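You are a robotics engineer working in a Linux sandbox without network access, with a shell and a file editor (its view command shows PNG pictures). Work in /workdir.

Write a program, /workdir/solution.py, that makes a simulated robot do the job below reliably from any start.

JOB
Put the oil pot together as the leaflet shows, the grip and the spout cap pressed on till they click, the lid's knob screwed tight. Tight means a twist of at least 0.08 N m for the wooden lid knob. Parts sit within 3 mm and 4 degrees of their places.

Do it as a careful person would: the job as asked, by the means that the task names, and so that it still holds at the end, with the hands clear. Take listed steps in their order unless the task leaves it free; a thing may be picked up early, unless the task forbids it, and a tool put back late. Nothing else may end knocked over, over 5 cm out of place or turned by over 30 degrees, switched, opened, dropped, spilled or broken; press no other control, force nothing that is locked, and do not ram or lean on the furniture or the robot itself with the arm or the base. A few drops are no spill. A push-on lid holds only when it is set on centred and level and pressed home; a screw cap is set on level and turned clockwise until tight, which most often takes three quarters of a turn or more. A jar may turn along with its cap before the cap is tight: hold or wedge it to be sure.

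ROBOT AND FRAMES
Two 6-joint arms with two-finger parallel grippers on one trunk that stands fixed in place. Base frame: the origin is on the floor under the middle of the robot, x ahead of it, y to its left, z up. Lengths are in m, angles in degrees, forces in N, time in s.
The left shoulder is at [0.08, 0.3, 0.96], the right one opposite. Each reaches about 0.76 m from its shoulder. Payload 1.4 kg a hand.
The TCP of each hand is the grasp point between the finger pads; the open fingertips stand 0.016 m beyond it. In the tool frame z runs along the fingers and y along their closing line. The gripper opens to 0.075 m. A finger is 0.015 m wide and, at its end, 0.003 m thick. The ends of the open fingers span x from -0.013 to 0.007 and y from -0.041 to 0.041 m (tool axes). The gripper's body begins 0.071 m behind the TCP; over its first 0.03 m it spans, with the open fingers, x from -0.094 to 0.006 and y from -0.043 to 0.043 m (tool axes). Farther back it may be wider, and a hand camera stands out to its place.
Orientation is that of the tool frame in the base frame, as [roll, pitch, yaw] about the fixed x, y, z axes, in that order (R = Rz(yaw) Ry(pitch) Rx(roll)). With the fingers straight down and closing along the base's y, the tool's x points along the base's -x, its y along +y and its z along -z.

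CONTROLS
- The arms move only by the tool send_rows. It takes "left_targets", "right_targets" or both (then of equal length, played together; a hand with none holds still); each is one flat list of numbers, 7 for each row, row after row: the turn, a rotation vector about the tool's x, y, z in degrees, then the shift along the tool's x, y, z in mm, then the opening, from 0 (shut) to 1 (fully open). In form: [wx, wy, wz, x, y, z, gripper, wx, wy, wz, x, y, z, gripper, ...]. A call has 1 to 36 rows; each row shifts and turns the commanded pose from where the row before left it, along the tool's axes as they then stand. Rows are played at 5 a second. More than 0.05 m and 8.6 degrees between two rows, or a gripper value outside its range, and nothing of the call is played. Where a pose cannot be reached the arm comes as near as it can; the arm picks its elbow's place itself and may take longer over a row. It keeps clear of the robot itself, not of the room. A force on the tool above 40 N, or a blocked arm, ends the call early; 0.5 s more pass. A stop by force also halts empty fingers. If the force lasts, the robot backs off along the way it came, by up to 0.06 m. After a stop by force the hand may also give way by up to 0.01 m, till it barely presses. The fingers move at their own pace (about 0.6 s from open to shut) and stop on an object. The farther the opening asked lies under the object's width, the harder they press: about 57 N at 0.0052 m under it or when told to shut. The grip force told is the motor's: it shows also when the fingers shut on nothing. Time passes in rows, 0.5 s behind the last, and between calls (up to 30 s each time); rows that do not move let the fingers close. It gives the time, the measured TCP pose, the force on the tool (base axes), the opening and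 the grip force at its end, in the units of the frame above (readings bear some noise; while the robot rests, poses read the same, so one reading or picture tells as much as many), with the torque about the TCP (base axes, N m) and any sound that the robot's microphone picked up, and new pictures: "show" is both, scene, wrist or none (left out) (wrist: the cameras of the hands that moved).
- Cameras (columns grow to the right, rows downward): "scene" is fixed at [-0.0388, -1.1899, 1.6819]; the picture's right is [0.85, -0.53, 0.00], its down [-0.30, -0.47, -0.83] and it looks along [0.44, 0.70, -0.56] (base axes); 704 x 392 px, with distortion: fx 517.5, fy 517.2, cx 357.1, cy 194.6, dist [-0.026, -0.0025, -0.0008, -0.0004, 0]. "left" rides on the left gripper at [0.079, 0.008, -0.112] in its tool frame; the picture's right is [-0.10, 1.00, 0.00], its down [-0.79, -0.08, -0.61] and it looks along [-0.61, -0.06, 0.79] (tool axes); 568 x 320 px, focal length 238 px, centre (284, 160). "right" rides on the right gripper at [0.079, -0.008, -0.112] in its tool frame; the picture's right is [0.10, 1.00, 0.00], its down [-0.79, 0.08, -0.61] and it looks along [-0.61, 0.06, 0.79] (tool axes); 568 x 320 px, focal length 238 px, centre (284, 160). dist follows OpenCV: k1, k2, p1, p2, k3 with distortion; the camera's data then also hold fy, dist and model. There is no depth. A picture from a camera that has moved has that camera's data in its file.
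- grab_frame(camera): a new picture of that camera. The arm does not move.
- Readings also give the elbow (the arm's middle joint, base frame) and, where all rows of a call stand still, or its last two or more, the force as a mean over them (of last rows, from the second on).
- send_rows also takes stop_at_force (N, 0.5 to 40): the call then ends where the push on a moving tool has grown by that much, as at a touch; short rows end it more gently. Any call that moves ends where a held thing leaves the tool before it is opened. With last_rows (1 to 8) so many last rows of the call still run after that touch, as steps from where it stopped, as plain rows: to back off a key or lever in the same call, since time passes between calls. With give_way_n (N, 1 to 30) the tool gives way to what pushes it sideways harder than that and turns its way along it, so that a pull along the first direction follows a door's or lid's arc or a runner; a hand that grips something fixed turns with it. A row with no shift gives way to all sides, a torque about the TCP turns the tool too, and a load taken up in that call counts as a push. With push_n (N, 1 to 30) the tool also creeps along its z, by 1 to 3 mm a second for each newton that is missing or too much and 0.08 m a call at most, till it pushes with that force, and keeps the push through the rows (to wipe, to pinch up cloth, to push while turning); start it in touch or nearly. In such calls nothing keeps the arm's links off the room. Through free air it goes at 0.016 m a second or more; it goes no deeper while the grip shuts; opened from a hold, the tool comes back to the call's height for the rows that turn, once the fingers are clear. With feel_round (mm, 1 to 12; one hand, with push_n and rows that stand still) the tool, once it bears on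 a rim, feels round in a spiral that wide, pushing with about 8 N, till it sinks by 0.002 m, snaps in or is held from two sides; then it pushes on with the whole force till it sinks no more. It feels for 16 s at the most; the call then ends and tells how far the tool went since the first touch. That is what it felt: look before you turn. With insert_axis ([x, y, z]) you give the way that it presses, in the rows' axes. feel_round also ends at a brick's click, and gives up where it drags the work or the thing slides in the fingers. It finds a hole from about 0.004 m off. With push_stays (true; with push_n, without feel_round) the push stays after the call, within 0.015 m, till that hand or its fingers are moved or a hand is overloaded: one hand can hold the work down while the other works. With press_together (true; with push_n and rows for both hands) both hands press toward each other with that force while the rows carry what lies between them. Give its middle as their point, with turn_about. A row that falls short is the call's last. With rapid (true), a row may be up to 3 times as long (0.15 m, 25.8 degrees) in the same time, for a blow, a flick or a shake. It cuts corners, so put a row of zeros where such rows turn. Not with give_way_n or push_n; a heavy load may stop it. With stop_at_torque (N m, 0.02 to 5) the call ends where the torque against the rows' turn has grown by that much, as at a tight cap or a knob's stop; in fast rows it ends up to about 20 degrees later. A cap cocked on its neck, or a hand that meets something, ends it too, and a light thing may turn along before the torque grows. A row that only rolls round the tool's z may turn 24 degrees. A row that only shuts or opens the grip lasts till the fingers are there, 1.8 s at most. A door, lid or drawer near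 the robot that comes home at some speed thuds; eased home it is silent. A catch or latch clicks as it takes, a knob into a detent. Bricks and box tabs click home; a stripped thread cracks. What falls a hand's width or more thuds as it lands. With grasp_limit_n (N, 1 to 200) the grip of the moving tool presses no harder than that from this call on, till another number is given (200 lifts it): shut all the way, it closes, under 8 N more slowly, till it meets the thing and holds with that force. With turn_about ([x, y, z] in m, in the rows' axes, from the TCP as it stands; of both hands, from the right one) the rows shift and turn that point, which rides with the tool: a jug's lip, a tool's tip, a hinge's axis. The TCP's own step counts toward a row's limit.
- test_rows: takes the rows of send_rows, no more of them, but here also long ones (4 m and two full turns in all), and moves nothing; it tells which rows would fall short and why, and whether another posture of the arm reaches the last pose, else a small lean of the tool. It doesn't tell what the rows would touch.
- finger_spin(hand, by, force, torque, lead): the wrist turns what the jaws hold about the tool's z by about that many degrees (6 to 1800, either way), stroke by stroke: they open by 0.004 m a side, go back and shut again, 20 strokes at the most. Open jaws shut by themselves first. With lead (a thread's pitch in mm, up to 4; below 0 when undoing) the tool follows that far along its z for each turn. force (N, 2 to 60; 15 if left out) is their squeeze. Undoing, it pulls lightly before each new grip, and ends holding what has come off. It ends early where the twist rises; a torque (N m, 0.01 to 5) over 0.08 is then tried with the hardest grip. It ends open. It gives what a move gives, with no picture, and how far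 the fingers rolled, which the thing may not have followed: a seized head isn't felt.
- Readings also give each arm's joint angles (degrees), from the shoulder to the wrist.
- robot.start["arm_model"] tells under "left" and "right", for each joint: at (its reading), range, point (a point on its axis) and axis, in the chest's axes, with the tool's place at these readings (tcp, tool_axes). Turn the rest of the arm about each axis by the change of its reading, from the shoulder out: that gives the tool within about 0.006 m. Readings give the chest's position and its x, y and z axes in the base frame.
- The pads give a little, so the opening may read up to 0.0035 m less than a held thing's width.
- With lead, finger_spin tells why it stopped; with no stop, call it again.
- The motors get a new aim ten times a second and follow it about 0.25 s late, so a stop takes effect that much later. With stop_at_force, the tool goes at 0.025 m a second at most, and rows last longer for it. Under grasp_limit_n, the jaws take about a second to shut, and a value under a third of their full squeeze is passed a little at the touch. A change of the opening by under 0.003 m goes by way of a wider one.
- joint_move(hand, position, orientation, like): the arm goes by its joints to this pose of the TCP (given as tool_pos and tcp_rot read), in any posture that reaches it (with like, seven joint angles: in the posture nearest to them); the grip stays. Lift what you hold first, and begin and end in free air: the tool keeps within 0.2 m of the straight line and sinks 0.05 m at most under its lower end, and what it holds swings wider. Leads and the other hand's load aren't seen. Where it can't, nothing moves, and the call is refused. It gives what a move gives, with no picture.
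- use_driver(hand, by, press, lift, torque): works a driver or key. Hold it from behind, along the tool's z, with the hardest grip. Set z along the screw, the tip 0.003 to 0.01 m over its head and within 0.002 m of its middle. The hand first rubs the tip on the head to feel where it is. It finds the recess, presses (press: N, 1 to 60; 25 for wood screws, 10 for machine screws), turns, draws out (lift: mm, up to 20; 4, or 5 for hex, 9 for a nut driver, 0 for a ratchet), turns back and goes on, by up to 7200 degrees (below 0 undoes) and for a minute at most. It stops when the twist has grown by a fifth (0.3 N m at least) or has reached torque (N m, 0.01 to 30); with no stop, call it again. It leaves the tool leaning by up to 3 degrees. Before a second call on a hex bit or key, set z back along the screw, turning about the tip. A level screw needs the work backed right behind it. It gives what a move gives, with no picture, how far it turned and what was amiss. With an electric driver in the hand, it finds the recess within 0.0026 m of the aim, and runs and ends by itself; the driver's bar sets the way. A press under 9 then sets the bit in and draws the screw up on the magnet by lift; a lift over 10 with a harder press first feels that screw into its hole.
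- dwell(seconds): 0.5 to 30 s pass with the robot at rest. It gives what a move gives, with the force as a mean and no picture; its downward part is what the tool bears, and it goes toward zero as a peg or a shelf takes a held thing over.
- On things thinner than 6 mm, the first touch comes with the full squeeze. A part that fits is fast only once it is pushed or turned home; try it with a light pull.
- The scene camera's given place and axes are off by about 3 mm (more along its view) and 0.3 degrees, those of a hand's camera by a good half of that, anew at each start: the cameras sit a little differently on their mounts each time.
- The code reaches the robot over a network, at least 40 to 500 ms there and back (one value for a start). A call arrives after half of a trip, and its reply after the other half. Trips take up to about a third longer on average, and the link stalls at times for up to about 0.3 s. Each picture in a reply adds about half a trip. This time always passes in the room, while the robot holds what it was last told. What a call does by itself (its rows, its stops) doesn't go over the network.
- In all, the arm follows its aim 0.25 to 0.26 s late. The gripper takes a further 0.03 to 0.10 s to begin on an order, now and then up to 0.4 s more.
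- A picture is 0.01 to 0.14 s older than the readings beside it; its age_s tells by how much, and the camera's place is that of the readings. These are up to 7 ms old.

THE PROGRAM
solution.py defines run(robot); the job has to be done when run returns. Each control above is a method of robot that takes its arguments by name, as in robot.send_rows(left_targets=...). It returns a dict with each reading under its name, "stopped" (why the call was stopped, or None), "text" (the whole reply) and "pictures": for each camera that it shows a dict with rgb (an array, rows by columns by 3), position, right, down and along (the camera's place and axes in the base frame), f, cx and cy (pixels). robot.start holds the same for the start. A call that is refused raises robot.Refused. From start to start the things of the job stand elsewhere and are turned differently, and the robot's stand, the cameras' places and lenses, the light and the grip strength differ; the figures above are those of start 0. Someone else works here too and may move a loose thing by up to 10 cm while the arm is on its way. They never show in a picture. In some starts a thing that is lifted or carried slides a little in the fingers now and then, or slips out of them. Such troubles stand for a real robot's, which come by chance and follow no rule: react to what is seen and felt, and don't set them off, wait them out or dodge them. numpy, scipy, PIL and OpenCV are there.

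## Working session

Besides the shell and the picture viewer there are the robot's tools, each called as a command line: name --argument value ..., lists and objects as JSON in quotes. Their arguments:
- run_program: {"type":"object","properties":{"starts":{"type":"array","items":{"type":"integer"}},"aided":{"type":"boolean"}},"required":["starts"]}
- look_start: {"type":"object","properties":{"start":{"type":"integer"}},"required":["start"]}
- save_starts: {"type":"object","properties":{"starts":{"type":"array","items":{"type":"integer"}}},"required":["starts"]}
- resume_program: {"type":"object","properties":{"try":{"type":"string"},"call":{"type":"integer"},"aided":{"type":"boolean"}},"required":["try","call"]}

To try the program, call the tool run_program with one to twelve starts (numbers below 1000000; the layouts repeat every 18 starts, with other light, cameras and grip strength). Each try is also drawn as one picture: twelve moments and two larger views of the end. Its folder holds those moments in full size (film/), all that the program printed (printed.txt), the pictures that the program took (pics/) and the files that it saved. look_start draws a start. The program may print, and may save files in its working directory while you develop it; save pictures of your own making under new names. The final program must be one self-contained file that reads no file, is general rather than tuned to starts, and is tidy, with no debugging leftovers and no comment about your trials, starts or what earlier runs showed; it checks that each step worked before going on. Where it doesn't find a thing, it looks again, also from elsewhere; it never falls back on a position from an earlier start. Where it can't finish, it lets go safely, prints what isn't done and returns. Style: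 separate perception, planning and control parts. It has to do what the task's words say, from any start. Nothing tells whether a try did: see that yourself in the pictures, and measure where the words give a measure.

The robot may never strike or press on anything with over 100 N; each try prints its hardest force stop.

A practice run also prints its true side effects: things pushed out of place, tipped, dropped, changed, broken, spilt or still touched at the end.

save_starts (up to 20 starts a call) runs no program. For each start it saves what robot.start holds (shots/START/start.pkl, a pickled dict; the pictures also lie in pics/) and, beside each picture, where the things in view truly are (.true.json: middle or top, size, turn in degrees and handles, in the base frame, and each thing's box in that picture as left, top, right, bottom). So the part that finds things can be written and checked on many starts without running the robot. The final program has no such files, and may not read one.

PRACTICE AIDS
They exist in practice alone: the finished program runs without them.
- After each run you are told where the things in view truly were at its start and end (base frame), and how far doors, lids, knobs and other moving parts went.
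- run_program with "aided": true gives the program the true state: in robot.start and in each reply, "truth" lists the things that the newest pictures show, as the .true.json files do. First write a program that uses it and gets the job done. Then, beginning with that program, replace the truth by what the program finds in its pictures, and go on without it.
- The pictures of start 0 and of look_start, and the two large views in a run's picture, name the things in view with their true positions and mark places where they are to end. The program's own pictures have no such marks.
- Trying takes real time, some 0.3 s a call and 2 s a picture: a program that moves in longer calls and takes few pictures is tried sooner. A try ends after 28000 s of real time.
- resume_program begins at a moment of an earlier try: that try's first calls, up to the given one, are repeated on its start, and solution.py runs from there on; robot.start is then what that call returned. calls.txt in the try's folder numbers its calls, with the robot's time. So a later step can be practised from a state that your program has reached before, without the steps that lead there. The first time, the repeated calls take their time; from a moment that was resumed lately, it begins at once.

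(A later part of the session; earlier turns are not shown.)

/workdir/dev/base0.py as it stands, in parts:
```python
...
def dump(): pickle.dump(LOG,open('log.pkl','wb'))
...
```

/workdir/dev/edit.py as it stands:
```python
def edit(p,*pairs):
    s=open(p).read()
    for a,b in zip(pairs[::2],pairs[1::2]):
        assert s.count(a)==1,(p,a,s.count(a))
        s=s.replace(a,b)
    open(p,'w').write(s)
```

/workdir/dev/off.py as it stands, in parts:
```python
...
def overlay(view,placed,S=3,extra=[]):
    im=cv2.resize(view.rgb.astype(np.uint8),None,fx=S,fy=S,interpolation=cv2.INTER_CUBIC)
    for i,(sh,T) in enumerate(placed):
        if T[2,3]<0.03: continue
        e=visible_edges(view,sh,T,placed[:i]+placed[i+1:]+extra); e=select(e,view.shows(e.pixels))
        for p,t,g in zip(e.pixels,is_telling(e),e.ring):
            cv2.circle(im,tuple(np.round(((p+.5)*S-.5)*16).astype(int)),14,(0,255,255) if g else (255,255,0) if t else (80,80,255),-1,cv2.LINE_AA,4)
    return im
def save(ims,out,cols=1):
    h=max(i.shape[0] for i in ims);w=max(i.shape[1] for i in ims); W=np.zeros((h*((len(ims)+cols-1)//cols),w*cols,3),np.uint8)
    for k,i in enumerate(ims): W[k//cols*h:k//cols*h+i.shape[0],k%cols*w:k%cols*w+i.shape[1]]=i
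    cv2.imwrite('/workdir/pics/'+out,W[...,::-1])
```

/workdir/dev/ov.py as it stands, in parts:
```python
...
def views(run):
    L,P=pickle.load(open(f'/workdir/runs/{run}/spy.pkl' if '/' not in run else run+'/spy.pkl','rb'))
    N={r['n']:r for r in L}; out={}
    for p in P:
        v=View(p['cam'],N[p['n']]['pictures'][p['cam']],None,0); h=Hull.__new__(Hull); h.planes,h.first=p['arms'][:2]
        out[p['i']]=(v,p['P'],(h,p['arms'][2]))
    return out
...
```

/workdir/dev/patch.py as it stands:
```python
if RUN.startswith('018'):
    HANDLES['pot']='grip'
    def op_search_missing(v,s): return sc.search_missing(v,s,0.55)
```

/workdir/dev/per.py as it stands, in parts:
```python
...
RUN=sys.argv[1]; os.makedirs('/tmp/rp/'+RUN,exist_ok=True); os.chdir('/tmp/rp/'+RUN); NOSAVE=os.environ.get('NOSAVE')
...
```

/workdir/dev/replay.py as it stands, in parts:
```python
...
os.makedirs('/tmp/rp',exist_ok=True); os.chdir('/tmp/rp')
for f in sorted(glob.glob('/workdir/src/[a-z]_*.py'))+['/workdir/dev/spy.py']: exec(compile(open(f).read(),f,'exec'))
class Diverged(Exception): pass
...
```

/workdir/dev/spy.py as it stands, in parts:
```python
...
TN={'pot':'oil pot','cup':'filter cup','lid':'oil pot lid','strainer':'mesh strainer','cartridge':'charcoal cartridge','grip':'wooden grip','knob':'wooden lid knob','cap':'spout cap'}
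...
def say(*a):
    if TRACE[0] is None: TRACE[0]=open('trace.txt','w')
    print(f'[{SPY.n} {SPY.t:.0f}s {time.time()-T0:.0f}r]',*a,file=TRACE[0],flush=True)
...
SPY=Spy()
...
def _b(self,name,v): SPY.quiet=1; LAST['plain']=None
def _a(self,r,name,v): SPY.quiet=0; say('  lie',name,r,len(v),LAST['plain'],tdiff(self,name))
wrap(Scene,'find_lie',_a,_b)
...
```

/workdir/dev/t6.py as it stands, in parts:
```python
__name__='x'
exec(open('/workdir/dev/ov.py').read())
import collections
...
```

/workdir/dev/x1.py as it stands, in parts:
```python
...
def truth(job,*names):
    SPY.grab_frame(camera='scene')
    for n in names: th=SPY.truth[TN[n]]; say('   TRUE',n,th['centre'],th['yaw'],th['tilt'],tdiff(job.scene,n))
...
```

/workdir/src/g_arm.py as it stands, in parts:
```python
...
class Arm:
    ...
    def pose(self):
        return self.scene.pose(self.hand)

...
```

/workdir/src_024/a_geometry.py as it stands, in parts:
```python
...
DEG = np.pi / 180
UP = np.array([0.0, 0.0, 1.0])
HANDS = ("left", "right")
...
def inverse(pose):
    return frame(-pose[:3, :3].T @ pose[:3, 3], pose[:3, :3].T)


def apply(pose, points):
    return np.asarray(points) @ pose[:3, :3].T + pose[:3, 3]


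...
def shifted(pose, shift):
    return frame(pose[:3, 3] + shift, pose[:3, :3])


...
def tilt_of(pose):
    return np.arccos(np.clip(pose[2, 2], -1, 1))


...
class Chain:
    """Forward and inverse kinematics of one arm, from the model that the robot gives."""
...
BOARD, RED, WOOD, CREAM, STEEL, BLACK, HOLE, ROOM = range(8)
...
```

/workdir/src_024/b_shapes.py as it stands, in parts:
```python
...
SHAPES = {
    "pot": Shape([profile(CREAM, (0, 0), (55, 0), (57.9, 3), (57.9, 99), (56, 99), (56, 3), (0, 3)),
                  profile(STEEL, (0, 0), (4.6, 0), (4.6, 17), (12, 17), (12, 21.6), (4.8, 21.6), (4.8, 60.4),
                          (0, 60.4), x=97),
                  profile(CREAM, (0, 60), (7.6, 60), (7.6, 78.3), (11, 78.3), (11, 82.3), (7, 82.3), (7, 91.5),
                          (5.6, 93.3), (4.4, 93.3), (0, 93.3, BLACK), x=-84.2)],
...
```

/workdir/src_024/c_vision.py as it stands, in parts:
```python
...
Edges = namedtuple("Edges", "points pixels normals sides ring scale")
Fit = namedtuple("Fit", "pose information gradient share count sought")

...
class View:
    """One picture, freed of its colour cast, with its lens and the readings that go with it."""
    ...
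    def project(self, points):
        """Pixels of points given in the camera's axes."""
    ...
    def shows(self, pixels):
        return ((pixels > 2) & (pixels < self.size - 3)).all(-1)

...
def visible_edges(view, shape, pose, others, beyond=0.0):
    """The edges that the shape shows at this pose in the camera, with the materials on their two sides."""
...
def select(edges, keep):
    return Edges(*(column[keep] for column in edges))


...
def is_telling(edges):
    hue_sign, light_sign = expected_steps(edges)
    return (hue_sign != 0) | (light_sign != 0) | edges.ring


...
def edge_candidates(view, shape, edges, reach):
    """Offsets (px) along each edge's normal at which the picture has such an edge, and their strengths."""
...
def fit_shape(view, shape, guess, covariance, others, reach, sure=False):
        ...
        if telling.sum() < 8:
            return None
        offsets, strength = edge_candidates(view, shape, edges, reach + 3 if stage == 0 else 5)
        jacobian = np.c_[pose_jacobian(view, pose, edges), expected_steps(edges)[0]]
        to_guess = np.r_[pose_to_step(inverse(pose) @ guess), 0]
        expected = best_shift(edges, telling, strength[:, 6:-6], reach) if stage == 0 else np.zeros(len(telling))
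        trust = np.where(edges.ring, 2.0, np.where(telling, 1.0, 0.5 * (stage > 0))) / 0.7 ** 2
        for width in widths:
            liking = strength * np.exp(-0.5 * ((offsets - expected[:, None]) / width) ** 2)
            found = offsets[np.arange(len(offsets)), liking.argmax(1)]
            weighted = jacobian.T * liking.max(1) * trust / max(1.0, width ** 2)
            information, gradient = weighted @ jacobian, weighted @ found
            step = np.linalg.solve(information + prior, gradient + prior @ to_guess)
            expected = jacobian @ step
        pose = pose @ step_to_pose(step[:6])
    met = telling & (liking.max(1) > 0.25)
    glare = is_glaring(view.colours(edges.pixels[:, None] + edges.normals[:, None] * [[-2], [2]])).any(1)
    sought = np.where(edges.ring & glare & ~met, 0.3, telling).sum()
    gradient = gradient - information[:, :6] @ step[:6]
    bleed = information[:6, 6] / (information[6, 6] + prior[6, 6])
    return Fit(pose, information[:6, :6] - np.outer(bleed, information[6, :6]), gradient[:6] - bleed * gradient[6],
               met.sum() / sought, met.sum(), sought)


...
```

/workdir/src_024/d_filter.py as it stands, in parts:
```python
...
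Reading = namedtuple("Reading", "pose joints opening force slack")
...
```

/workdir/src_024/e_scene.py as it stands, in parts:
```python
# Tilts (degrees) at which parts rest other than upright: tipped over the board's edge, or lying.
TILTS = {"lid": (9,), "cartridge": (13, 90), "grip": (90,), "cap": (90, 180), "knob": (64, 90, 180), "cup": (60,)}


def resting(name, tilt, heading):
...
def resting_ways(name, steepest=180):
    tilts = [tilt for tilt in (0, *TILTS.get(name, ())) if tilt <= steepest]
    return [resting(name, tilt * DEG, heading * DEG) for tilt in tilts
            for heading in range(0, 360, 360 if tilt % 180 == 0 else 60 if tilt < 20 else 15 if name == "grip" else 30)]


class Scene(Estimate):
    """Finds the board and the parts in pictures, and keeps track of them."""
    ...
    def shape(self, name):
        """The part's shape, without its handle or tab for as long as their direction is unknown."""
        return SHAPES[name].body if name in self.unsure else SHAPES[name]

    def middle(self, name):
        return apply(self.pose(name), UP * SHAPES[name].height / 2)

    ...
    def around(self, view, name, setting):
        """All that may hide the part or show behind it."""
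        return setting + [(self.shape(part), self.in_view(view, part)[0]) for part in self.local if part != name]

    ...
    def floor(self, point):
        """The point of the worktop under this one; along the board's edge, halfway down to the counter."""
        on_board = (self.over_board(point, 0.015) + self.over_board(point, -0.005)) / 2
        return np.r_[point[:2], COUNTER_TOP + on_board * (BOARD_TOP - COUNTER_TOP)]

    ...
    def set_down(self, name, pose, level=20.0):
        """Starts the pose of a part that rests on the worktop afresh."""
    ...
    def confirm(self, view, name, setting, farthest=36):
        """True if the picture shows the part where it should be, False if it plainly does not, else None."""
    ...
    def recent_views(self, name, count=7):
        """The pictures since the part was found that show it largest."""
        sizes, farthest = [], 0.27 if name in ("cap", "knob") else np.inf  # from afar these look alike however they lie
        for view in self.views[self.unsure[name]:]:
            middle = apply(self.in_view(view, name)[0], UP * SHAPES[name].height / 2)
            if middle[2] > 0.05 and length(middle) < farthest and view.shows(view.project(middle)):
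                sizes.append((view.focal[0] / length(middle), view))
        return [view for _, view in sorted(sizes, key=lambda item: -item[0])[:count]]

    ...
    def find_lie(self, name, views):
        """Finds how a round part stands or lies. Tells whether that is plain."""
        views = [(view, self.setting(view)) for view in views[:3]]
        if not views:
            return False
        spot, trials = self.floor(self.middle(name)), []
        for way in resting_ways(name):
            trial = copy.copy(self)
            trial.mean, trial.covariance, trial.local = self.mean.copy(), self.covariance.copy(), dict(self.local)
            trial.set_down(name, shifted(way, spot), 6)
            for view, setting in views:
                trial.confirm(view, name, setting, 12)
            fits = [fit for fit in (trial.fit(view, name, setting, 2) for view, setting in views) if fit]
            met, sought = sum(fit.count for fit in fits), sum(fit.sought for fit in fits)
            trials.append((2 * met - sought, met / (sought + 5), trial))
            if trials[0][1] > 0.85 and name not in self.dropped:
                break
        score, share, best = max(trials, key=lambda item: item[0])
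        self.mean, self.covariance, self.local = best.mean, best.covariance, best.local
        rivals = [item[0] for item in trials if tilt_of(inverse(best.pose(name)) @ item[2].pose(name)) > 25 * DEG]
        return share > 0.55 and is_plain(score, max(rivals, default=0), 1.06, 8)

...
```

```bash
cd /workdir && grep -E "  lie|search.* cap|took cap|PUTDOWN" runs/025_start208/trace.txt | cut -c1-170 | head -24; grep -h "lie cap" runs/01[78]_*/trace.txt runs/02*/trace.txt | grep -v "/0$" | grep -v " 0 None" | cut -c1-120 | head -50; cat dev/ov.py; cat dev/per.py
```

```text
[17 50s 63r]   search 0 cap True [(0.83, [400.0, -68.0], 0)] err[ 9.  -1.2  5.6] tilt 3.0/90
[17 50s 86r]   lie cartridge True 3 [81.  0.] err[ 2.2 -6.5  0.4] tilt 12.7/13
[17 50s 86r]   lie grip True 6 [187.   0.] err[ 2.8 -5.5  0. ] tilt 0.0/0
[17 50s 86r]   lie knob False 0 None err[ 2.4 -5.   0. ] tilt 0.0/0
[17 50s 86r]   lie cap False 0 None err[ 4.  -3.2 -2.1] tilt 5.5/90
[17 50s 87r]   lie cup True 6 [287.   0.] err[ 3.6 -2.8  0. ] tilt 0.1/0
[17 50s 89r]   lie lid True 4 [128.   0.] err[ 4.8 -2.9 -1.2] tilt 8.6/9
[78 163s 261r]   lie cap False 0 None err[ 4.1 -1.7 -0.3] tilt 4.6/90
[81 174s 272r]   lie cap False 1 [45. 45.] err[ 3.5 -1.6 -1.8] tilt 91.7/90
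[83 179s 279r]   lie cap True 2 [88. 76.] err[ 3.  -2.1 -0.8] tilt 90.0/90
[97 230s 354r] took cap left lean 55 err[ 2.  -3.4 -0.8] tilt 89.5/89
[109 259s 410r] PUTDOWN cap [ 460.3 -121.8  801.5] err[ 2.5 -2.7 -0.3] tilt 93.8/90
[109 259s 411r]   lie cap False 1 [58. 53.] err[ 2.3 -2.8 -0.3] tilt 90.1/90
[112 273s 427r]   lie cap True 2 [120. 111.] err[ 1.4 -4.1  1.1] tilt 90.9/90
[124 298s 455r] took cap right lean 64 err[ 2.  -3.8  1.6] tilt 89.7/90
[395 815s 1306r] PUTDOWN cap [ 520.3 -241.8  801.5] err[ 1.7 -3.1  3.1] tilt 101.2/90
[17 45s 57r]   lie cap True [76.  0.] err[ 1.8  0.9 -1.5] tilt 11.8/90
[61 127s 204r]   lie cap False 1 [57. 52.] err[-1.3  1.9  2.4] tilt 92.6/90
[63 132s 210r]   lie cap True 2 [107.  81.] err[-1.2  2.2  0.9] tilt 90.6/90
[108 237s 374r]   lie cap True 1 [57. 46.] err[ 1.6 -2.6 -2.8] tilt 90.9/90
[62 118s 176r]   lie cap True 1 [56. 36.] err[-0.   1.1 -2.6] tilt 91.1/90
[87 183s 271r]   lie cap False 1 [59. 54.] err[-2.3  2.2  0.3] tilt 89.5/90
[90 196s 284r]   lie cap False 2 None err[-6.  65.6  0.2] tilt 90.4/90
[94 207s 298r]   lie cap False 1 [68. 61.] err[-1.1  0.3 -0.7] tilt 91.1/90
[96 213s 305r]   lie cap True 2 [125. 101.] err[-1.2  0.4 -1. ] tilt 91.3/90
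[81 174s 272r]   lie cap False 1 [45. 45.] err[ 3.5 -1.6 -1.8] tilt 91.7/90
[83 179s 279r]   lie cap True 2 [88. 76.] err[ 3.  -2.1 -0.8] tilt 90.0/90
[109 259s 411r]   lie cap False 1 [58. 53.] err[ 2.3 -2.8 -0.3] tilt 90.1/90
[112 273s 427r]   lie cap True 2 [120. 111.] err[ 1.4 -4.1  1.1] tilt 90.9/90
exec(open('/workdir/dev/off.py').read())
def views(run):
    L,P=pickle.load(open(f'/workdir/runs/{run}/spy.pkl' if '/' not in run else run+'/spy.pkl','rb'))
    N={r['n']:r for r in L}; out={}
    for p in P:
        v=View(p['cam'],N[p['n']]['pictures'][p['cam']],None,0); h=Hull.__new__(Hull); h.planes,h.first=p['arms'][:2]
        out[p['i']]=(v,p['P'],(h,p['arms'][2]))
    return out
if __name__=='__main__':
    V=views(sys.argv[1]); ims=[]
    for a in sys.argv[2:]:
        i,*n=a.split(':'); v,P,arms=V[int(i)]; raw='raw' in n; n=[k for k in n if k!='raw']
        S=3 if n else 1.4
        im=overlay(v,[(SHAPES[k],T) for k,T in P.items()],S,[arms]) if not raw else cv2.resize(v.rgb.astype(np.uint8),None,fx=S,fy=S,interpolation=cv2.INTER_CUBIC)
        if n:
            c=v.project(apply(P[n[0]],UP*SHAPES[n[0]].height/2))*S; x=int(np.clip(c[0]-320,0,im.shape[1]-640)); y=int(np.clip(c[1]-260,0,im.shape[0]-520)); im=im[y:y+520,x:x+640]
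        im=np.ascontiguousarray(im[::-1,::-1] if v.camera!='scene' else im); cv2.putText(im,a,(5,20),0,0.7,(255,0,255),2); ims.append(im)
    save(ims,'ov.png',3 if ims[0].shape[1]<700 and len(ims)>4 else 2)
# per.py RUN [stop call]: perception-only replay of the recorded scene operations with the present source
import sys,pickle,glob,os
RUN=sys.argv[1]; os.makedirs('/tmp/rp/'+RUN,exist_ok=True); os.chdir('/tmp/rp/'+RUN); NOSAVE=os.environ.get('NOSAVE')
for f in sorted(glob.glob(os.environ.get('SRC','/workdir/src')+'/[a-z]_*.py'))+['/workdir/dev/spy.py']: exec(compile(open(f).read(),f,'exec'))
L,_=pickle.load(open(f'/workdir/runs/{RUN}/spy.pkl','rb')); N={r['n']:r for r in L}; ops=pickle.load(open(f'/workdir/runs/{RUN}/ops.pkl','rb'))
STOP=int(sys.argv[2]) if len(sys.argv)>2 else 1e9
TRACE[0]=sys.stdout; SPY.start=L[0]; SPY.Refused=KeyError
ck=L[0].get('ck')
if ck: SPY.start=ck['start']
job=Job(SPY); sc=job.scene
if ck: restore(job,ck)
FITS=[]
wrap(Scene,'fuse',lambda self,r,view,name,fit,*a:SPY.quiet or FITS.append(dict(n=SPY.n,i=self.views.index(view),cam=view.camera,name=name,fit=tuple(fit),s=self.surprise,ok=r,root=self.root(name),told=view.told_pose,rd={h:tuple(x) for h,x in view.readings.items()},true=tpose(name),est=self.pose(name))))
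if os.path.exists('/workdir/dev/patch.py'): exec(open('/workdir/dev/patch.py').read())
ERR=[]; HELD={}
for name,args,n,unsure in ops:
    if n>STOP: break
    SPY.n=n; SPY.see(N[n]); SPY.t=N[n].get('time_s') or SPY.t
    a=[(sc.views[x[1]] if x[0]=='view' else [sc.views[i] for i in x[1]] if x[0]=='views' else N[x[1]]) if isinstance(x,tuple) and isinstance(x[0],str) else x for x in args]
    if name=='add_view': a[1]=a[1]['pictures'][a[0]]
    if name=='make_sure' and a[0] in unsure and a[0] in sc.unsure: sc.unsure[a[0]]=min(unsure[a[0]],sc.unsure[a[0]])
    try: r=(globals().get('op_'+name) or getattr(sc,name))(*a)
    except KeyError as e: say('KEYERROR',name,e); continue
    if name=='slacken' and a[1:]==[0.3] and tpose('pot') is not None:
        p=a[0]; e=(apply(sc.pose(p),np.array(MID[p])*MM)-SPY.truth[TN[p]]['centre'])-(apply(sc.pose('pot'),foot_on_pot(p))-apply(tpose('pot'),foot_on_pot(p)))
        HELD.setdefault(p,[]).append((length(e[:2])*1000,e[2]*1000,abs(tilt_of(sc.pose(p))/DEG-SPY.truth[TN[p]]['tilt'])))
    if name=='study':
        for p in ('cup','strainer','lid','knob'):
            if r.get(p) and sc.root(p)=='pot' and tpose(p) is not None:
                m=pose_to_step(inverse(tpose('pot')@frame(foot_on_pot(p)))@tpose(p))/U; e=sc.misfit(p)/U
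                ERR.append((p,sc.root('lid')=='pot',*(e-m)[[0,1,2,5]])); say('   SITS',p,e,tmis(p))
s=np.array([f['s'] for f in FITS]); print('SUM',RUN,'fits',len(s),'median %.1f mean(clip70) %.2f'%(np.median(s),np.minimum(s,70).mean()),'>20:',(s>20).sum(),'>70:',(s>70).sum())
for p,l in(('cup',0),('cup',1),('strainer',0),('strainer',1),('lid',1),('knob',1)):
    e=np.array([x[2:] for x in ERR if x[:2]==(p,l)])
    if len(e): print('SUM  ',p,l,len(e),'mean',e.mean(0)[:3+(p=='strainer')],'rms',np.sqrt((e**2).mean(0))[:3+(p=='strainer')])
print('HELD',RUN,*[p[:3]+' %.1f,%.1f,t%.0f'%v[:2][-1] for p,v in HELD.items()])
for h in HANDS: print('SUM  ',h,*[(k[1],(sc.mean[v]/(U if k[1]=='foot' else DEG)).round(1).tolist()) for k,v in sc.at.items() if k[0]==h and k[1]!='play'])
if not NOSAVE: pickle.dump((L,SPY.pics),open('spy.pkl','wb')); pickle.dump(FITS,open('fits.pkl','wb'))
```

```bash
cd /workdir && export OMP_NUM_THREADS=1; awk -F'[][ ]' '$2>=79 && $2<=140' runs/025_start208/trace.txt | grep look | sed -E 's/ [0-9]+s [0-9]+r//; s/ (pot|cup|grip|knob|lid|stra|cart)[-+?][^ ]*//g' | tr '\n' ';'; cat > dev/zoom.py <<'EOF'
exec(open('/workdir/dev/ov.py').read().split("if __name__")[0])
V=views(sys.argv[1]); n=sys.argv[2]; ims=[]
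for i in sys.argv[3:]:
    v,P,arms=V[int(i)]; S=6; c=v.project(apply(P[n],UP*SHAPES[n].height/2))*S; pair=[]
    for im in (cv2.resize(v.rgb,None,fx=S,fy=S,interpolation=cv2.INTER_CUBIC),overlay(v,[(SHAPES[n],P[n])],S,[arms])):
        x=int(np.clip(c[0]-150,0,im.shape[1]-300)); y=int(np.clip(c[1]-150,0,im.shape[0]-300)); pair.append(im[y:y+300,x:x+300][::-1,::-1])
    im=np.ascontiguousarray(np.vstack(pair)); cv2.putText(im,i,(5,20),0,0.7,(255,0,255),2); ims.append(im)
save(ims,'ov.png',5)
EOF
```

```text
[81] look 20 right cap?.45/25/.9/1.0/-1;[83] look 21 right cap+.69/60/1.0/1.0/4;[86] look 22 left cap+1.00/28/1.0/.7/3;[88] look 23 left cap+.90/57/1.0/1.0/3;[97] look 24 left cap+.93/25/.9/1.0/0;[99] look 25 left cap+.93/25/.9/1.0/5;[109] look 26 left cap+1.00/62/1.0/1.0/10;[112] look 27 right cap+.96/55/1.0/1.0/1;[114] look 28 right cap+.70/35/1.0/.8/0;[116] look 29 right cap+.61/52/1.0/1.0/1;[124] look 30 right cap+.62/45/1.0/1.0/2;[126] look 31 right cap+.62/48/1.0/1.0/0;[128] look 32 left cap+.91/10/1.0/.2/1;[138] look 33 right cap+.69/51/1.0/1.0/3;[139] look 34 left cap+.89/8/1.0/.1/2;
```

```bash
cd /workdir && export OMP_NUM_THREADS=1; python dev/zoom.py 025_start208 cap 20 21 22 23 26 27 28 29 30 33
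```

```text
(no output)
```

View /workdir/pics/ov.png

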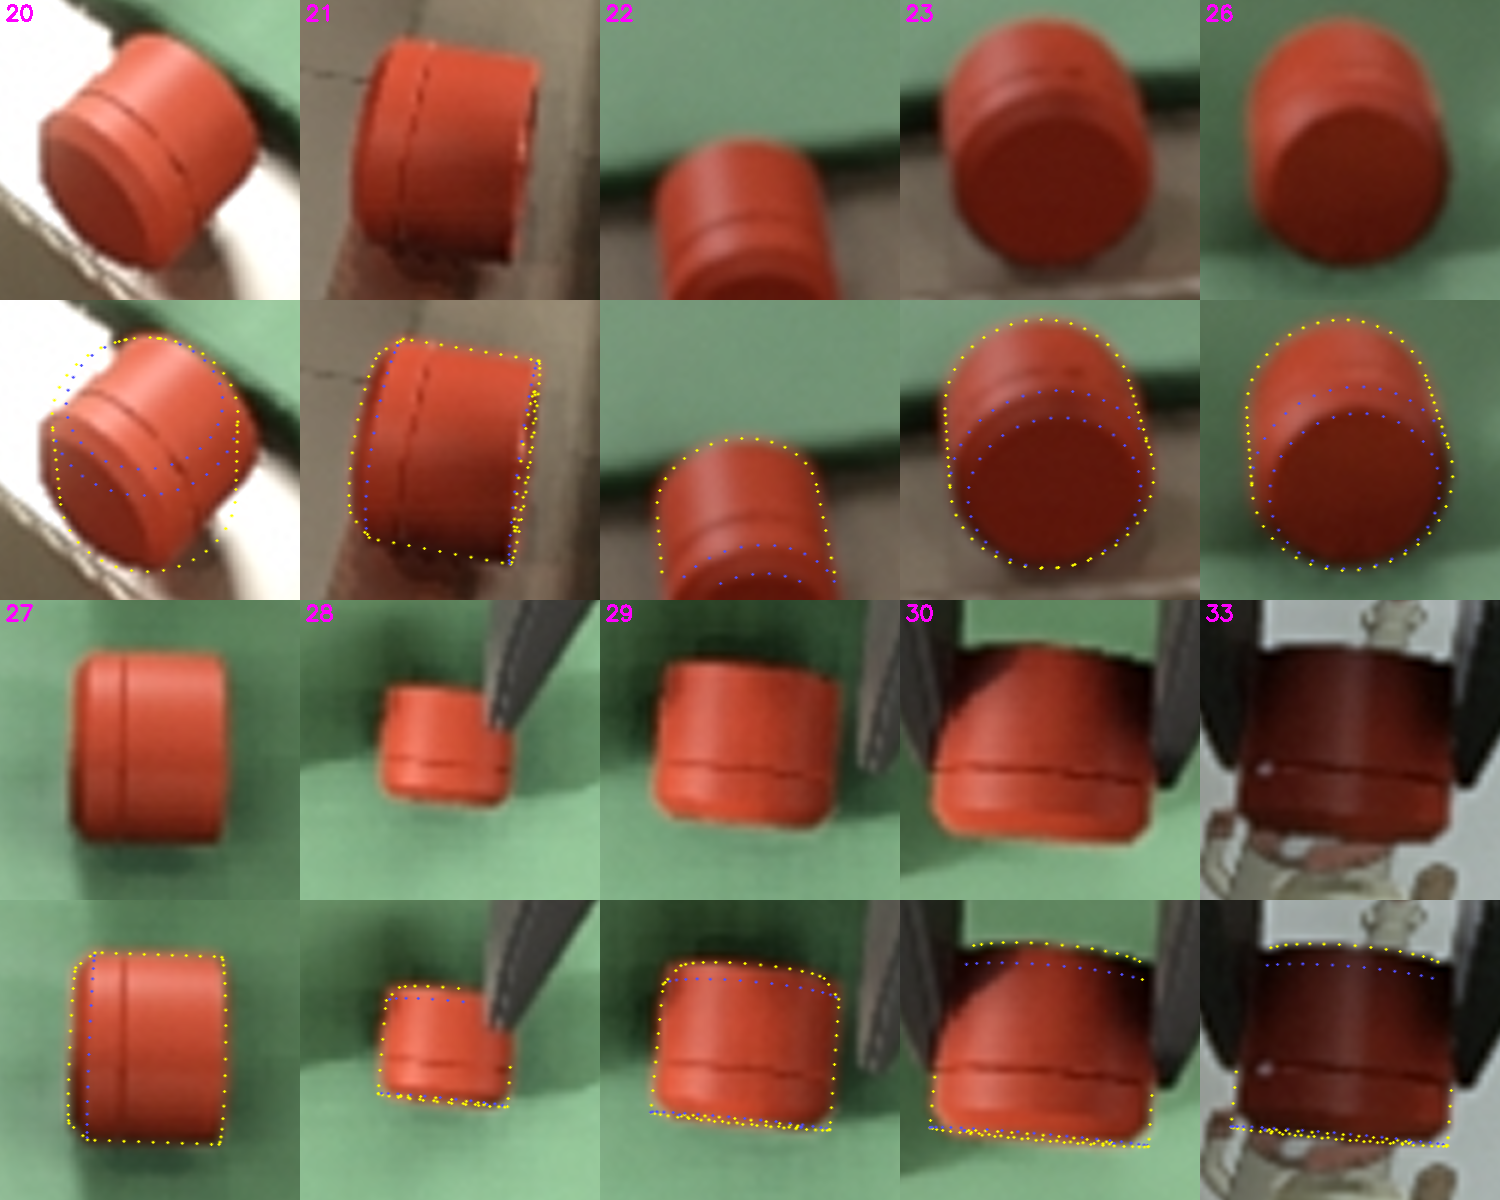

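```bash
cd /workdir && export OMP_NUM_THREADS=1; grep -H -E "lie (cap|knob|grip|cartridge|cup) .*/([4-9][0-9]|1[0-9][0-9])$" runs/0[12]*/trace.txt | grep -v " 0 None" | awk -F'[/:[ ]' '{print $2,$5,$11}' | awk '{k=$1" "$3; if(!(k in m)) o[++n]=k; m[k]=m[k]" "$2} END{for(i=1;i<=n;i++) print o[i],m[o[i]]}'; ls runs/*/ops.pkl | cut -d/ -f2 | tr '\n' ' '; cat dev/all.sh; ls dev/patch.py
```

```text
017_start10 cap  17
017_start11 knob  18
018_start10 cap  61 63 108
018_start11 knob  303
022_start100 cap  62 87 90 94 96
025_start208 cap  81 83 109 112
025_start209 knob  331 333
017_start0 017_start10 017_start11 017_start3 018_start10 018_start11 018_start13 018_start14 018_start16 018_start17 018_start2 018_start3 018_start4 018_start6 018_start7 022_start100 022_start105 022_start107 022_start108 022_start109 022_start120 022_start132 022_start135 022_start147 022_start152 022_start5 022_start6 023_start122 023_start132 023_start148 023_start150 023_start24 023_start42 025_start202 025_start206 025_start208 025_start209 025_start210 026_start209 #!/bin/bash
# all.sh SRC PATTERN STOP runs...
export OMP_NUM_THREADS=1 SRC=$1 NOSAVE=1; P=$2; S=$3; shift 3
printf '%s\n' "$@" | xargs -P2 -I{} sh -c "python /workdir/dev/per.py {} $S 2>&1 | grep '$P'" | sort
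dev/patch.py
```

```bash
cd /workdir && export OMP_NUM_THREADS=1; cat dev/patch.py | head -20; cp dev/patch.py dev/patch_old.py; cat > dev/patch.py <<'EOF'
if os.environ.get('LIE'):
    _fl=Scene.find_lie
    def fl(self,name,views):
        if name in('cap','knob') and views:
            s=copy.copy(self); s.__dict__={k:v for k,v in self.__dict__.items() if k not in('chains','views')}
            d=dict(s.__dict__); d['readings']={h:tuple(x) for h,x in d['readings'].items()}
            vs=[dict(v.__dict__,readings={h:tuple(x) for h,x in v.readings.items()}) for v in views[:3]]
            os.makedirs('/workdir/dev/lies',exist_ok=True)
            pickle.dump((d,vs,{k:v for k,v in SPY.start.items() if k!='pictures'},name,SPY.truth[TN[name]]),open(f'/workdir/dev/lies/{RUN}_{SPY.n}_{name}.pkl','wb'))
        return _fl(self,name,views)
    Scene.find_lie=fl
EOF
LIE=1 dev/all.sh /workdir/src " lie \(cap\|knob\)" 115 018_start10 022_start100 025_start208 023_start150 023_start148 023_start122 | cut -c1-120; LIE=1 dev/all.sh /workdir/src " lie \(cap\|knob\)" 335 018_start11 025_start209 | cut -c1-120; ls dev/lies
```

```text
if RUN.startswith('018'):
    HANDLES['pot']='grip'
    def op_search_missing(v,s): return sc.search_missing(v,s,0.55)
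[109 259s 23r]   lie cap False 1 [58. 53.] err[ 2.3 -2.8 -0.3] tilt 90.1/90
[112 273s 25r]   lie cap True 2 [120. 111.] err[ 1.4 -4.1  1.1] tilt 90.9/90
[17 43s 12r]   lie cap False 0 None err[ 0.3 -0.4 -1.1] tilt 4.0/90
[17 43s 12r]   lie knob False 0 None err[-1.  -1.8 -0. ] tilt 0.0/0
[17 44s 20r]   lie knob False 0 None err[ 1.7  6.5 -0. ] tilt 0.0/0
[17 44s 22r]   lie cap False 0 None err[0.9 7.1 0. ] tilt 0.0/0
[17 48s 15r]   lie knob False 0 None err[1.4 0.4 0. ] tilt 0.0/0
[17 48s 17r]   lie cap False 0 None err[1.8 0.1 0. ] tilt 0.0/0
[17 50s 14r]   lie cap False 0 None err[ 4.  -3.2 -2.1] tilt 5.5/90
[17 50s 14r]   lie knob False 0 None err[ 2.4 -5.   0. ] tilt 0.0/0
[21 48s 11r]   lie cap False 0 None err[1.9 2.7 0. ] tilt 0.0/0
[21 48s 11r]   lie knob False 0 None err[ 2.5  2.1 -0.1] tilt 0.3/0
[56 115s 24r]   lie cap False 0 None err[1.2 7.2 0.1] tilt 0.0/0
[58 131s 19r]   lie cap False 0 None err[ 1.1  0.6 -0. ] tilt 0.0/0
[59 110s 16r]   lie cap False 0 None err[-0.2  0.3  0.4] tilt 4.5/90
[59 126s 24r]   lie cap True 1 [59.  0.] err[ 1.3  7.5 -0. ] tilt 0.0/0
[60 118s 18r]   lie cap False 0 None err[2. 3. 0.] tilt 0.0/0
[61 142s 19r]   lie cap True 1 [59.  0.] err[ 1.2  0.6 -0. ] tilt 0.0/0
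[62 118s 16r]   lie cap True 1 [43. 33.] err[ 0.8  1.1 -3. ] tilt 90.5/90
[63 129s 19r]   lie cap True 1 [46.  0.] err[2.4 2.8 0. ] tilt 0.0/0
[78 163s 19r]   lie cap False 0 None err[ 4.1 -1.7 -0.3] tilt 4.6/90
[81 174s 20r]   lie cap False 1 [45. 45.] err[ 3.5 -1.6 -1.8] tilt 91.7/90
[83 179s 21r]   lie cap True 2 [88. 76.] err[ 3.  -2.1 -0.8] tilt 90.0/90
[87 183s 19r]   lie cap False 1 [59. 54.] err[-2.   1.9  0.2] tilt 90.0/90
[90 196s 20r]   lie cap False 2 None err[-5.7 65.2  0.1] tilt 90.4/90
[94 207s 24r]   lie cap True 1 [61. 52.] err[-1.6 -0.6  1.6] tilt 88.4/90
[18 49s 14r]   lie knob False 0 None err[-6.2 -5.7  0.7] tilt 8.9/62
[18 49s 18r]   lie cap False 0 None err[-3.2 -3.3 -0.7] tilt 0.5/0
[331 606s 77r]   lie knob False 1 [49. 47.] err[-3.4 -4.6  1.2] tilt 89.0/62
[333 615s 79r]   lie knob True 2 [95. 78.] err[-2.7 -5.6 -0.2] tilt 62.2/62
[61 128s 21r]   lie cap False 0 None err[-2.2 -3.3 -0.4] tilt 0.5/0
[64 140s 22r]   lie cap True 1 [49. 37.] err[-2.1 -3.7 -0.6] tilt 0.9/0
022_start100_62_cap.pkl
022_start100_87_cap.pkl
022_start100_90_cap.pkl
022_start100_94_cap.pkl
023_start122_61_cap.pkl
023_start148_63_cap.pkl
023_start150_59_cap.pkl
025_start208_109_cap.pkl
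025_start208_112_cap.pkl
025_start208_81_cap.pkl
025_start208_83_cap.pkl
025_start209_331_knob.pkl
025_start209_333_knob.pkl
025_start209_64_cap.pkl
```

```bash
cd /workdir && export OMP_NUM_THREADS=1; cat > dev/lie.py <<'EOF'
import sys,pickle,glob,os
for f in sorted(glob.glob('/workdir/src/[a-z]_*.py')): exec(compile(open(f).read(),f,'exec'))
np.set_printoptions(suppress=True,linewidth=220,precision=2)
def load(f):
    d,vs,start,name,th=pickle.load(open(f,'rb'))
    sc=Scene({h:Chain(start,h) for h in HANDS}); sc.__dict__.update(d); sc.readings={h:Reading(*x) for h,x in d['readings'].items()}
    views=[]
    for v in vs:
        w=View.__new__(View); w.__dict__.update(v); w.readings={h:Reading(*x) for h,x in v['readings'].items()}; views.append(w)
    sc.views=views
    return sc,name,views,th
if __name__=='__main__':
  for f in sorted(glob.glob('/workdir/dev/lies/*'+(sys.argv[1] if len(sys.argv)>1 else '')+'*.pkl')):
    self,name,views,th=load(f); views=[(v,self.setting(v)) for v in views]
    spot,out=self.floor(self.middle(name)),[]
    for way in resting_ways(name):
        trial=copy.copy(self); trial.mean,trial.covariance,trial.local=self.mean.copy(),self.covariance.copy(),dict(self.local)
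        trial.set_down(name,shifted(way,spot),6)
        for view,setting in views: trial.confirm(view,name,setting,12)
        m=np.zeros(7)
        for view,setting in views:
            fit=trial.fit(view,name,setting,2)
            if fit:
                e=visible_edges(view,SHAPES[name],fit.pose,trial.around(view,name,setting)); e=select(e,view.shows(e.pixels)); t=is_telling(e); hole=(e.sides==HOLE).any(1)
                off,st=edge_candidates(view,SHAPES[name],e,3); fine=((st>0.1)*np.exp(-0.5*(off/0.7)**2)).max(1)
                m+=[fit.count,fit.sought,fine[t].sum(),fine[~t].sum(),(~t).sum(),fine[hole].sum(),hole.sum()]
        out.append((m,trial.pose(name)))
    out.sort(key=lambda x:-x[0][0]/(x[0][1]+5)); print(os.path.basename(f),th['tilt'],len(views)); shown=[]
    for m,p in out:
        if len(shown)<3 and all(tilt_of(inverse(p)@q)>25*DEG for q in shown):
            shown.append(p); print('    tilt %3.0f head %4.0f  score %3.0f met %d/%d share %.2f fine %.2f shade %.0f/%d hole %.0f/%d'%(tilt_of(p)/DEG,np.arctan2(p[1,2],p[0,2])/DEG,2*m[0]-m[1],m[0],m[1],m[0]/(m[1]+5),m[2]/(m[1]+5),*m[3:]))
EOF
python dev/lie.py
```

```text
022_start100_62_cap.pkl 90 1
    tilt  91 head -173  score  43 met 43/43 share 0.90 fine 1.05 shade 21/33 hole 0/0
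    tilt  30 head -111  score  24 met 40/56 share 0.66 fine 0.57 shade 17/46 hole 0/0
    tilt  91 head    1  score  33 met 61/89 share 0.65 fine 0.59 shade 22/27 hole 0/27
022_start100_87_cap.pkl 90 1
    tilt  90 head  119  score  59 met 59/59 share 0.92 fine 0.88 shade 32/48 hole 0/0
    tilt   0 head  153  score  41 met 51/61 share 0.77 fine 0.56 shade 9/35 hole 0/0
    tilt  92 head  -61  score  54 met 76/98 share 0.74 fine 0.72 shade 8/29 hole 10/45
022_start100_90_cap.pkl 90 2
    tilt  90 head  120  score   1 met 58/115 share 0.48 fine 0.47 shade 32/65 hole 0/0
    tilt  92 head  -61  score  -4 met 76/156 share 0.47 fine 0.46 shade 8/45 hole 10/45
    tilt   0 head  144  score -21 met 49/119 share 0.40 fine 0.30 shade 10/75 hole 0/0
022_start100_94_cap.pkl 90 1
    tilt  90 head  130  score  52 met 53/54 share 0.90 fine 0.81 shade 30/39 hole 0/0
    tilt  88 head  -52  score  61 met 83/105 share 0.75 fine 0.65 shade 4/34 hole 13/32
    tilt  97 head -149  score  23 met 37/51 share 0.66 fine 0.51 shade 13/37 hole 0/0
023_start122_61_cap.pkl 0 1
    tilt   0 head -116  score  59 met 59/59 share 0.92 fine 0.87 shade 21/39 hole 0/0
    tilt  90 head -173  score  52 met 53/54 share 0.90 fine 0.75 shade 9/33 hole 0/0
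    tilt 179 head   57  score  29 met 56/83 share 0.64 fine 0.62 shade 12/26 hole 0/35
023_start148_63_cap.pkl 0 1
    tilt   0 head  152  score  46 met 47/48 share 0.89 fine 0.84 shade 23/33 hole 0/0
    tilt  89 head  133  score  46 met 47/48 share 0.89 fine 0.78 shade 12/29 hole 0/0
    tilt 179 head  -39  score  24 met 48/72 share 0.62 fine 0.59 shade 12/20 hole 0/31
023_start150_59_cap.pkl 0 1
    tilt   0 head -177  score  59 met 59/59 share 0.92 fine 0.90 shade 22/39 hole 0/0
    tilt  90 head -159  score  53 met 54/55 share 0.90 fine 0.74 shade 9/33 hole 0/0
    tilt 179 head    7  score  30 met 58/86 share 0.64 fine 0.63 shade 12/24 hole 0/36
025_start208_109_cap.pkl 90 1
    tilt  90 head  118  score  58 met 58/58 share 0.92 fine 0.88 shade 27/48 hole 0/0
    tilt  91 head  -62  score  53 met 74/95 share 0.74 fine 0.71 shade 5/29 hole 10/43
    tilt   0 head   92  score  28 met 44/60 share 0.68 fine 0.55 shade 6/34 hole 0/0
025_start208_112_cap.pkl 90 2
    tilt  90 head  120  score 111 met 113/115 share 0.94 fine 0.89 shade 35/64 hole 0/0
    tilt  90 head  -62  score 106 met 129/152 share 0.82 fine 0.75 shade 5/45 hole 10/43
    tilt   0 head  114  score  37 met 78/119 share 0.63 fine 0.43 shade 18/72 hole 0/0
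025_start208_81_cap.pkl 90 1
    tilt  92 head  179  score  45 met 45/45 share 0.90 fine 1.04 shade 25/33 hole 0/0
    tilt  27 head -112  score  40 met 47/54 share 0.80 fine 0.58 shade 15/45 hole 0/0
    tilt  92 head  -10  score  45 met 68/91 share 0.71 fine 0.58 shade 11/28 hole 8/27
025_start208_83_cap.pkl 90 2
    tilt  90 head  179  score  88 met 115/142 share 0.78 fine 0.73 shade 43/68 hole 7/25
    tilt  89 head   -3  score  76 met 105/134 share 0.76 fine 0.65 shade 21/61 hole 7/27
    tilt  95 head  -88  score  38 met 72/106 share 0.65 fine 0.44 shade 23/66 hole 0/0
025_start209_331_knob.pkl 62 1
    tilt  62 head  -99  score  47 met 53/59 share 0.83 fine 0.83 shade 30/52 hole 0/0
    tilt  89 head  -77  score  49 met 70/91 share 0.73 fine 0.66 shade 15/74 hole 1/9
    tilt  92 head  163  score  18 met 43/68 share 0.59 fine 0.59 shade 15/55 hole 0/0
025_start209_333_knob.pkl 62 2
    tilt  62 head  -99  score  95 met 109/123 share 0.85 fine 0.82 shade 74/111 hole 0/0
    tilt  96 head  -71  score  78 met 134/190 share 0.69 fine 0.63 shade 58/154 hole 2/19
    tilt  95 head  165  score  34 met 92/150 share 0.59 fine 0.57 shade 24/112 hole 0/0
025_start209_64_cap.pkl 0 1
    tilt   1 head  -98  score  49 met 55/61 share 0.83 fine 0.75 shade 32/39 hole 0/0
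    tilt  88 head -142  score  37 met 47/57 share 0.76 fine 0.64 shade 11/34 hole 0/0
    tilt 179 head  100  score  23 met 55/87 share 0.60 fine 0.54 shade 13/25 hole 0/37
```

```bash
cd /workdir && export OMP_NUM_THREADS=1; python - <<'EOF'
exec(open('/workdir/dev/edit.py').read())
edit('/workdir/src/c_vision.py','"pose information gradient share count sought")','"pose information gradient share count sought likeness")',
'''            liking = strength * np.exp(-0.5 * ((offsets - expected[:, None]) / width) ** 2)
''','''            nearness = np.exp(-0.5 * ((offsets - expected[:, None]) / width) ** 2)
            liking = strength * nearness
''',
'''               met.sum() / sought, met.sum(), sought)''','''               met.sum() / sought, met.sum(), sought, likeness)''',
'''    gradient = gradient - information[:, :6] @ step[:6]
''','''    likeness = (nearness * (strength > 0.1)).max(1).sum() / (len(met) + 5)  # by all edges, even faint ones
    gradient = gradient - information[:, :6] @ step[:6]
''')
edit('/workdir/src/e_scene.py','''            met, sought = sum(fit.count for fit in fits), sum(fit.sought for fit in fits)
            trials.append((2 * met - sought, met / (sought + 5), trial))
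            if trials[0][1] > 0.85 and name not in self.dropped:
                break
''','''            share = sum(fit.count for fit in fits) / (sum(fit.sought for fit in fits) + 5)
            trials.append((sum(fit.likeness for fit in fits), share, trial))
            if trials[0][1] > 0.85 and name not in self.dropped and name not in SQUAT:
                break
''','is_plain(score, max(rivals, default=0), 1.06, 8)','is_plain(score, max(rivals, default=0), 1.06, 0.1)',
'''0.27 if name in ("cap", "knob") else np.inf  # from afar these look alike however they lie''','''0.27 if name in SQUAT else np.inf''',
'''"cup": (60,)}
''','''"cup": (60,)}
SQUAT = ("cap", "knob")  # these look much alike however they lie
''')
edit('/workdir/dev/spy.py',"say('  lie',name,r,len(v),LAST['plain'],","say('  lie',name,r,len(v),LAST['plain'] is not None and LAST['plain']*100,")
edit('/workdir/dev/lie.py',"    self,name,views,th=load(f); views=","""    self,name,views,th=load(f)
    _ip=is_plain; P=[]
    def is_plain(*a): P.extend(a[:2]); return _ip(*a)
    r=self.find_lie(name,views); p=self.pose(name); is_plain=_ip; print(os.path.basename(f),th['tilt'],len(views),r,np.array(P),'tilt %.0f head %.0f'%(tilt_of(p)/DEG,np.arctan2(p[1,2],p[0,2])/DEG)); continue
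    views=""")
EOF
python dev/lie.py; dev/all.sh /workdir/src " lie " 25 022_start100 022_start105 022_start107 022_start109 022_start120 022_start135 023_start148 023_start150 025_start202 025_start208 025_start209 025_start210 | grep -v " 0 False" | awk '{print $5,$6,$7,$8,$9,$10,$NF}' | sort | awk '{printf "%s | ", $0} NR%4==0{print ""}'
```

```text
022_start100_62_cap.pkl 90 1 True [0.78 0.64] tilt 88 head 169
022_start100_87_cap.pkl 90 1 True [0.8  0.62] tilt 90 head 119
022_start100_90_cap.pkl 90 2 False [] tilt 91 head 123
022_start100_94_cap.pkl 90 1 True [0.81 0.53] tilt 90 head 130
023_start122_61_cap.pkl 0 1 True [0.75 0.58] tilt 0 head -116
023_start148_63_cap.pkl 0 1 True [0.78 0.64] tilt 0 head 152
023_start150_59_cap.pkl 0 1 True [0.78 0.6 ] tilt 0 head -177
025_start208_109_cap.pkl 90 1 True [0.76 0.6 ] tilt 91 head 121
025_start208_112_cap.pkl 90 2 True [1.51 1.29] tilt 90 head 121
025_start208_81_cap.pkl 90 1 True [0.8 0.6] tilt 92 head 179
025_start208_83_cap.pkl 90 2 True [1.41 1.08] tilt 90 head 179
025_start209_331_knob.pkl 62 1 True [0.72 0.55] tilt 62 head -99
025_start209_333_knob.pkl 62 2 True [1.47 1.06] tilt 62 head -99
025_start209_64_cap.pkl 0 1 True [0.79 0.55] tilt 1 head -98
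cartridge True 3 [152.1 0. ] 12.9/13 | cartridge True 3 [156.2 0. ] 12.7/13 | cartridge True 4 [149.4 0. ] 0.0/0 | cartridge True 4 [150.6 0. ] 0.1/0 | 
cartridge True 4 [153.8 0. ] 0.0/0 | cartridge True 4 [162.7 0. ] 0.0/0 | cartridge True 4 [171.7 0. ] 11.6/13 | cartridge True 4 [217.1 0. ] 0.1/0 | 
cartridge True 4 [234.2 0. ] 1.3/0 | cartridge True 4 [235.3 0. ] 0.1/0 | cartridge True 4 [244.3 0. ] 0.0/0 | cartridge True 6 [229.9 0. ] 0.1/0 | 
cup True 5 [205.5 103. ] 0.1/0 | cup True 5 [223.8 0. ] 0.1/0 | cup True 6 [199.3 0. ] 0.2/0 | cup True 6 [199.7 0. ] 0.1/0 | 
cup True 6 [200.1 0. ] 0.2/0 | cup True 6 [210.3 0. ] 0.2/0 | cup True 6 [210.5 91. ] 0.1/0 | cup True 6 [210.8 0. ] 0.1/0 | 
cup True 6 [220.4 0. ] 0.1/0 | cup True 6 [220.5 0. ] 0.1/0 | cup True 6 [220.9 0. ] 0.0/0 | cup True 6 [222.4 0. ] 0.1/0 | 
grip True 3 [220.9 0. ] 0.6/0 | grip True 3 [241. 0.] err[3.6 0.0/0 | grip True 4 [249.5 0. ] 0.4/0 | grip True 5 [237.3 0. ] 0.0/0 | 
grip True 5 [248.4 0. ] 0.0/0 | grip True 5 [249.5 0. ] 0.1/0 | grip True 5 [251.5 0. ] 0.3/0 | grip True 5 [257.4 0. ] 0.0/0 | 
grip True 6 [246.8 0. ] 0.0/0 | grip True 6 [254.5 0. ] 0.0/0 | grip True 6 [254.8 0. ] 0.0/0 | grip True 6 [81.3 54.7] err[ 0.0/0 | 
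lid True 3 [149.7 0. ] 0.9/0 | lid True 4 [132.2 0. ] 9.1/9 | lid True 4 [139. 0.] err[ 9.6/10 | lid True 4 [164.6 0. ] 9.4/10 | 
lid True 4 [203.4 0. ] 8.5/9 | lid True 4 [209.2 0. ] 0.4/0 | lid True 4 [209.7 0. ] 0.4/0 | lid True 4 [237.5 0. ] 0.1/0 | 
lid True 4 [238.3 0. ] 0.7/0 | lid True 5 [165.7 0. ] 0.1/0 | lid True 5 [167.2 0. ] 0.1/0 | lid True 6 [187.5 0. ] 0.1/0 | 
```

```bash
cd /workdir && ls runs/024_start206 runs/024_start206/film; ls runs/024_start206/pics | tail -4; cat dev/t4.py | head -40; tail -3 runs/024_start206/calls.txt
```

```text
runs/024_start206:
calls.txt
film
film.png
pics
printed.txt
solution.py

runs/024_start206/film:
00_0s.png
01_9s.png
02_22s.png
03_28s.png
04_42s.png
05_72s.png
06_84s.png
07_101s.png
08_112s.png
09_119s.png
10_134s.png
11_172s.png
076_left.json
076_left.png
080_right.json
080_right.png
exec(open('/workdir/dev/off.py').read())
import json
class R:
    Refused=KeyboardInterrupt
    def __init__(s,S): s.start=S
def truejob(st):
    S=pickle.load(open(f'/workdir/shots/{st}/start.pkl','rb'))
    tr=[]
    for f in glob.glob(f'/workdir/shots/{st}/pics/*.true.json'): tr+=json.load(open(f))['things']
    if st==1:
        for r in load('007_start1'): tr+=r.get('truth') or []
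    TP=truths([{'truth':tr}]); b=[x for x in tr if 'green prep' in x['name']]
    job=Job(R(S)); E=job.scene
    if not b or 'pot' not in TP: return None
    E.board=np.array(b[0]['centre'][:2])+np.array([[-.11,-.4],[.11,.4]])
    E.is_missing=lambda n:False
    for n,T in TP.items(): E.place(n,None,T,spread(1,1,1,1))
    return job
if __name__=='__main__':
  for st in [int(a) for a in sys.argv[1:]] or range(18):
    job=truejob(st); t=time.time()
    if job is None: print(st,'no truth'); continue
    E=job.scene; p=E.pose('pot')
    msg=f"{st:2d} pot {p[0,3]:.2f} {p[1,3]:5.2f} {yaw_of(p)/DEG:4.0f} r {min(length((p[:3,3]-E.chains[h].base)[:2]) for h in HANDS):.2f}"
    drawn=False
    for n in list(SEATS)+['screw']:
        if n=='screw': break
        if n in E.local:
            stop,c=plan_taking(E,n); direct=plan_carry(n,stop,seat_stop(E,n)).hand
            msg+=f" {n[:4]}:"+('-------' if c.hand is None else f"{c.hand[0]}{180-tilt_of(c.pick)/DEG:2.0f}/{c.cost:3.1f}")+('' if direct else "via")
        else: msg+=f" {n[:4]}:   ?   "
        E.place(n,SEATS[n].carrier,frame(SEATS[n].foot),spread(1,1,1,1))
    h,s0,sw=plan_strokes(E); stop=Stop(E,'strainer',E.pose('strainer'),0.03,0.008); c=plan_carry('strainer',stop,stop)
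    stop=Stop(E,'knob',E.pose('knob'),0.03,0.008); c2=plan_carry('knob',stop,stop)
    msg+=f" screw {h} {180-tilt_of(s0)/DEG:.0f} {sw/DEG:.0f} tab {c.hand} {c.cost:.1f} lid {c2.hand}"
    print(msg,round(time.time()-t,1),flush=True)
62 137.7 s send_rows
63 138.6 s send_rows
64 172.1 s send_rows
```

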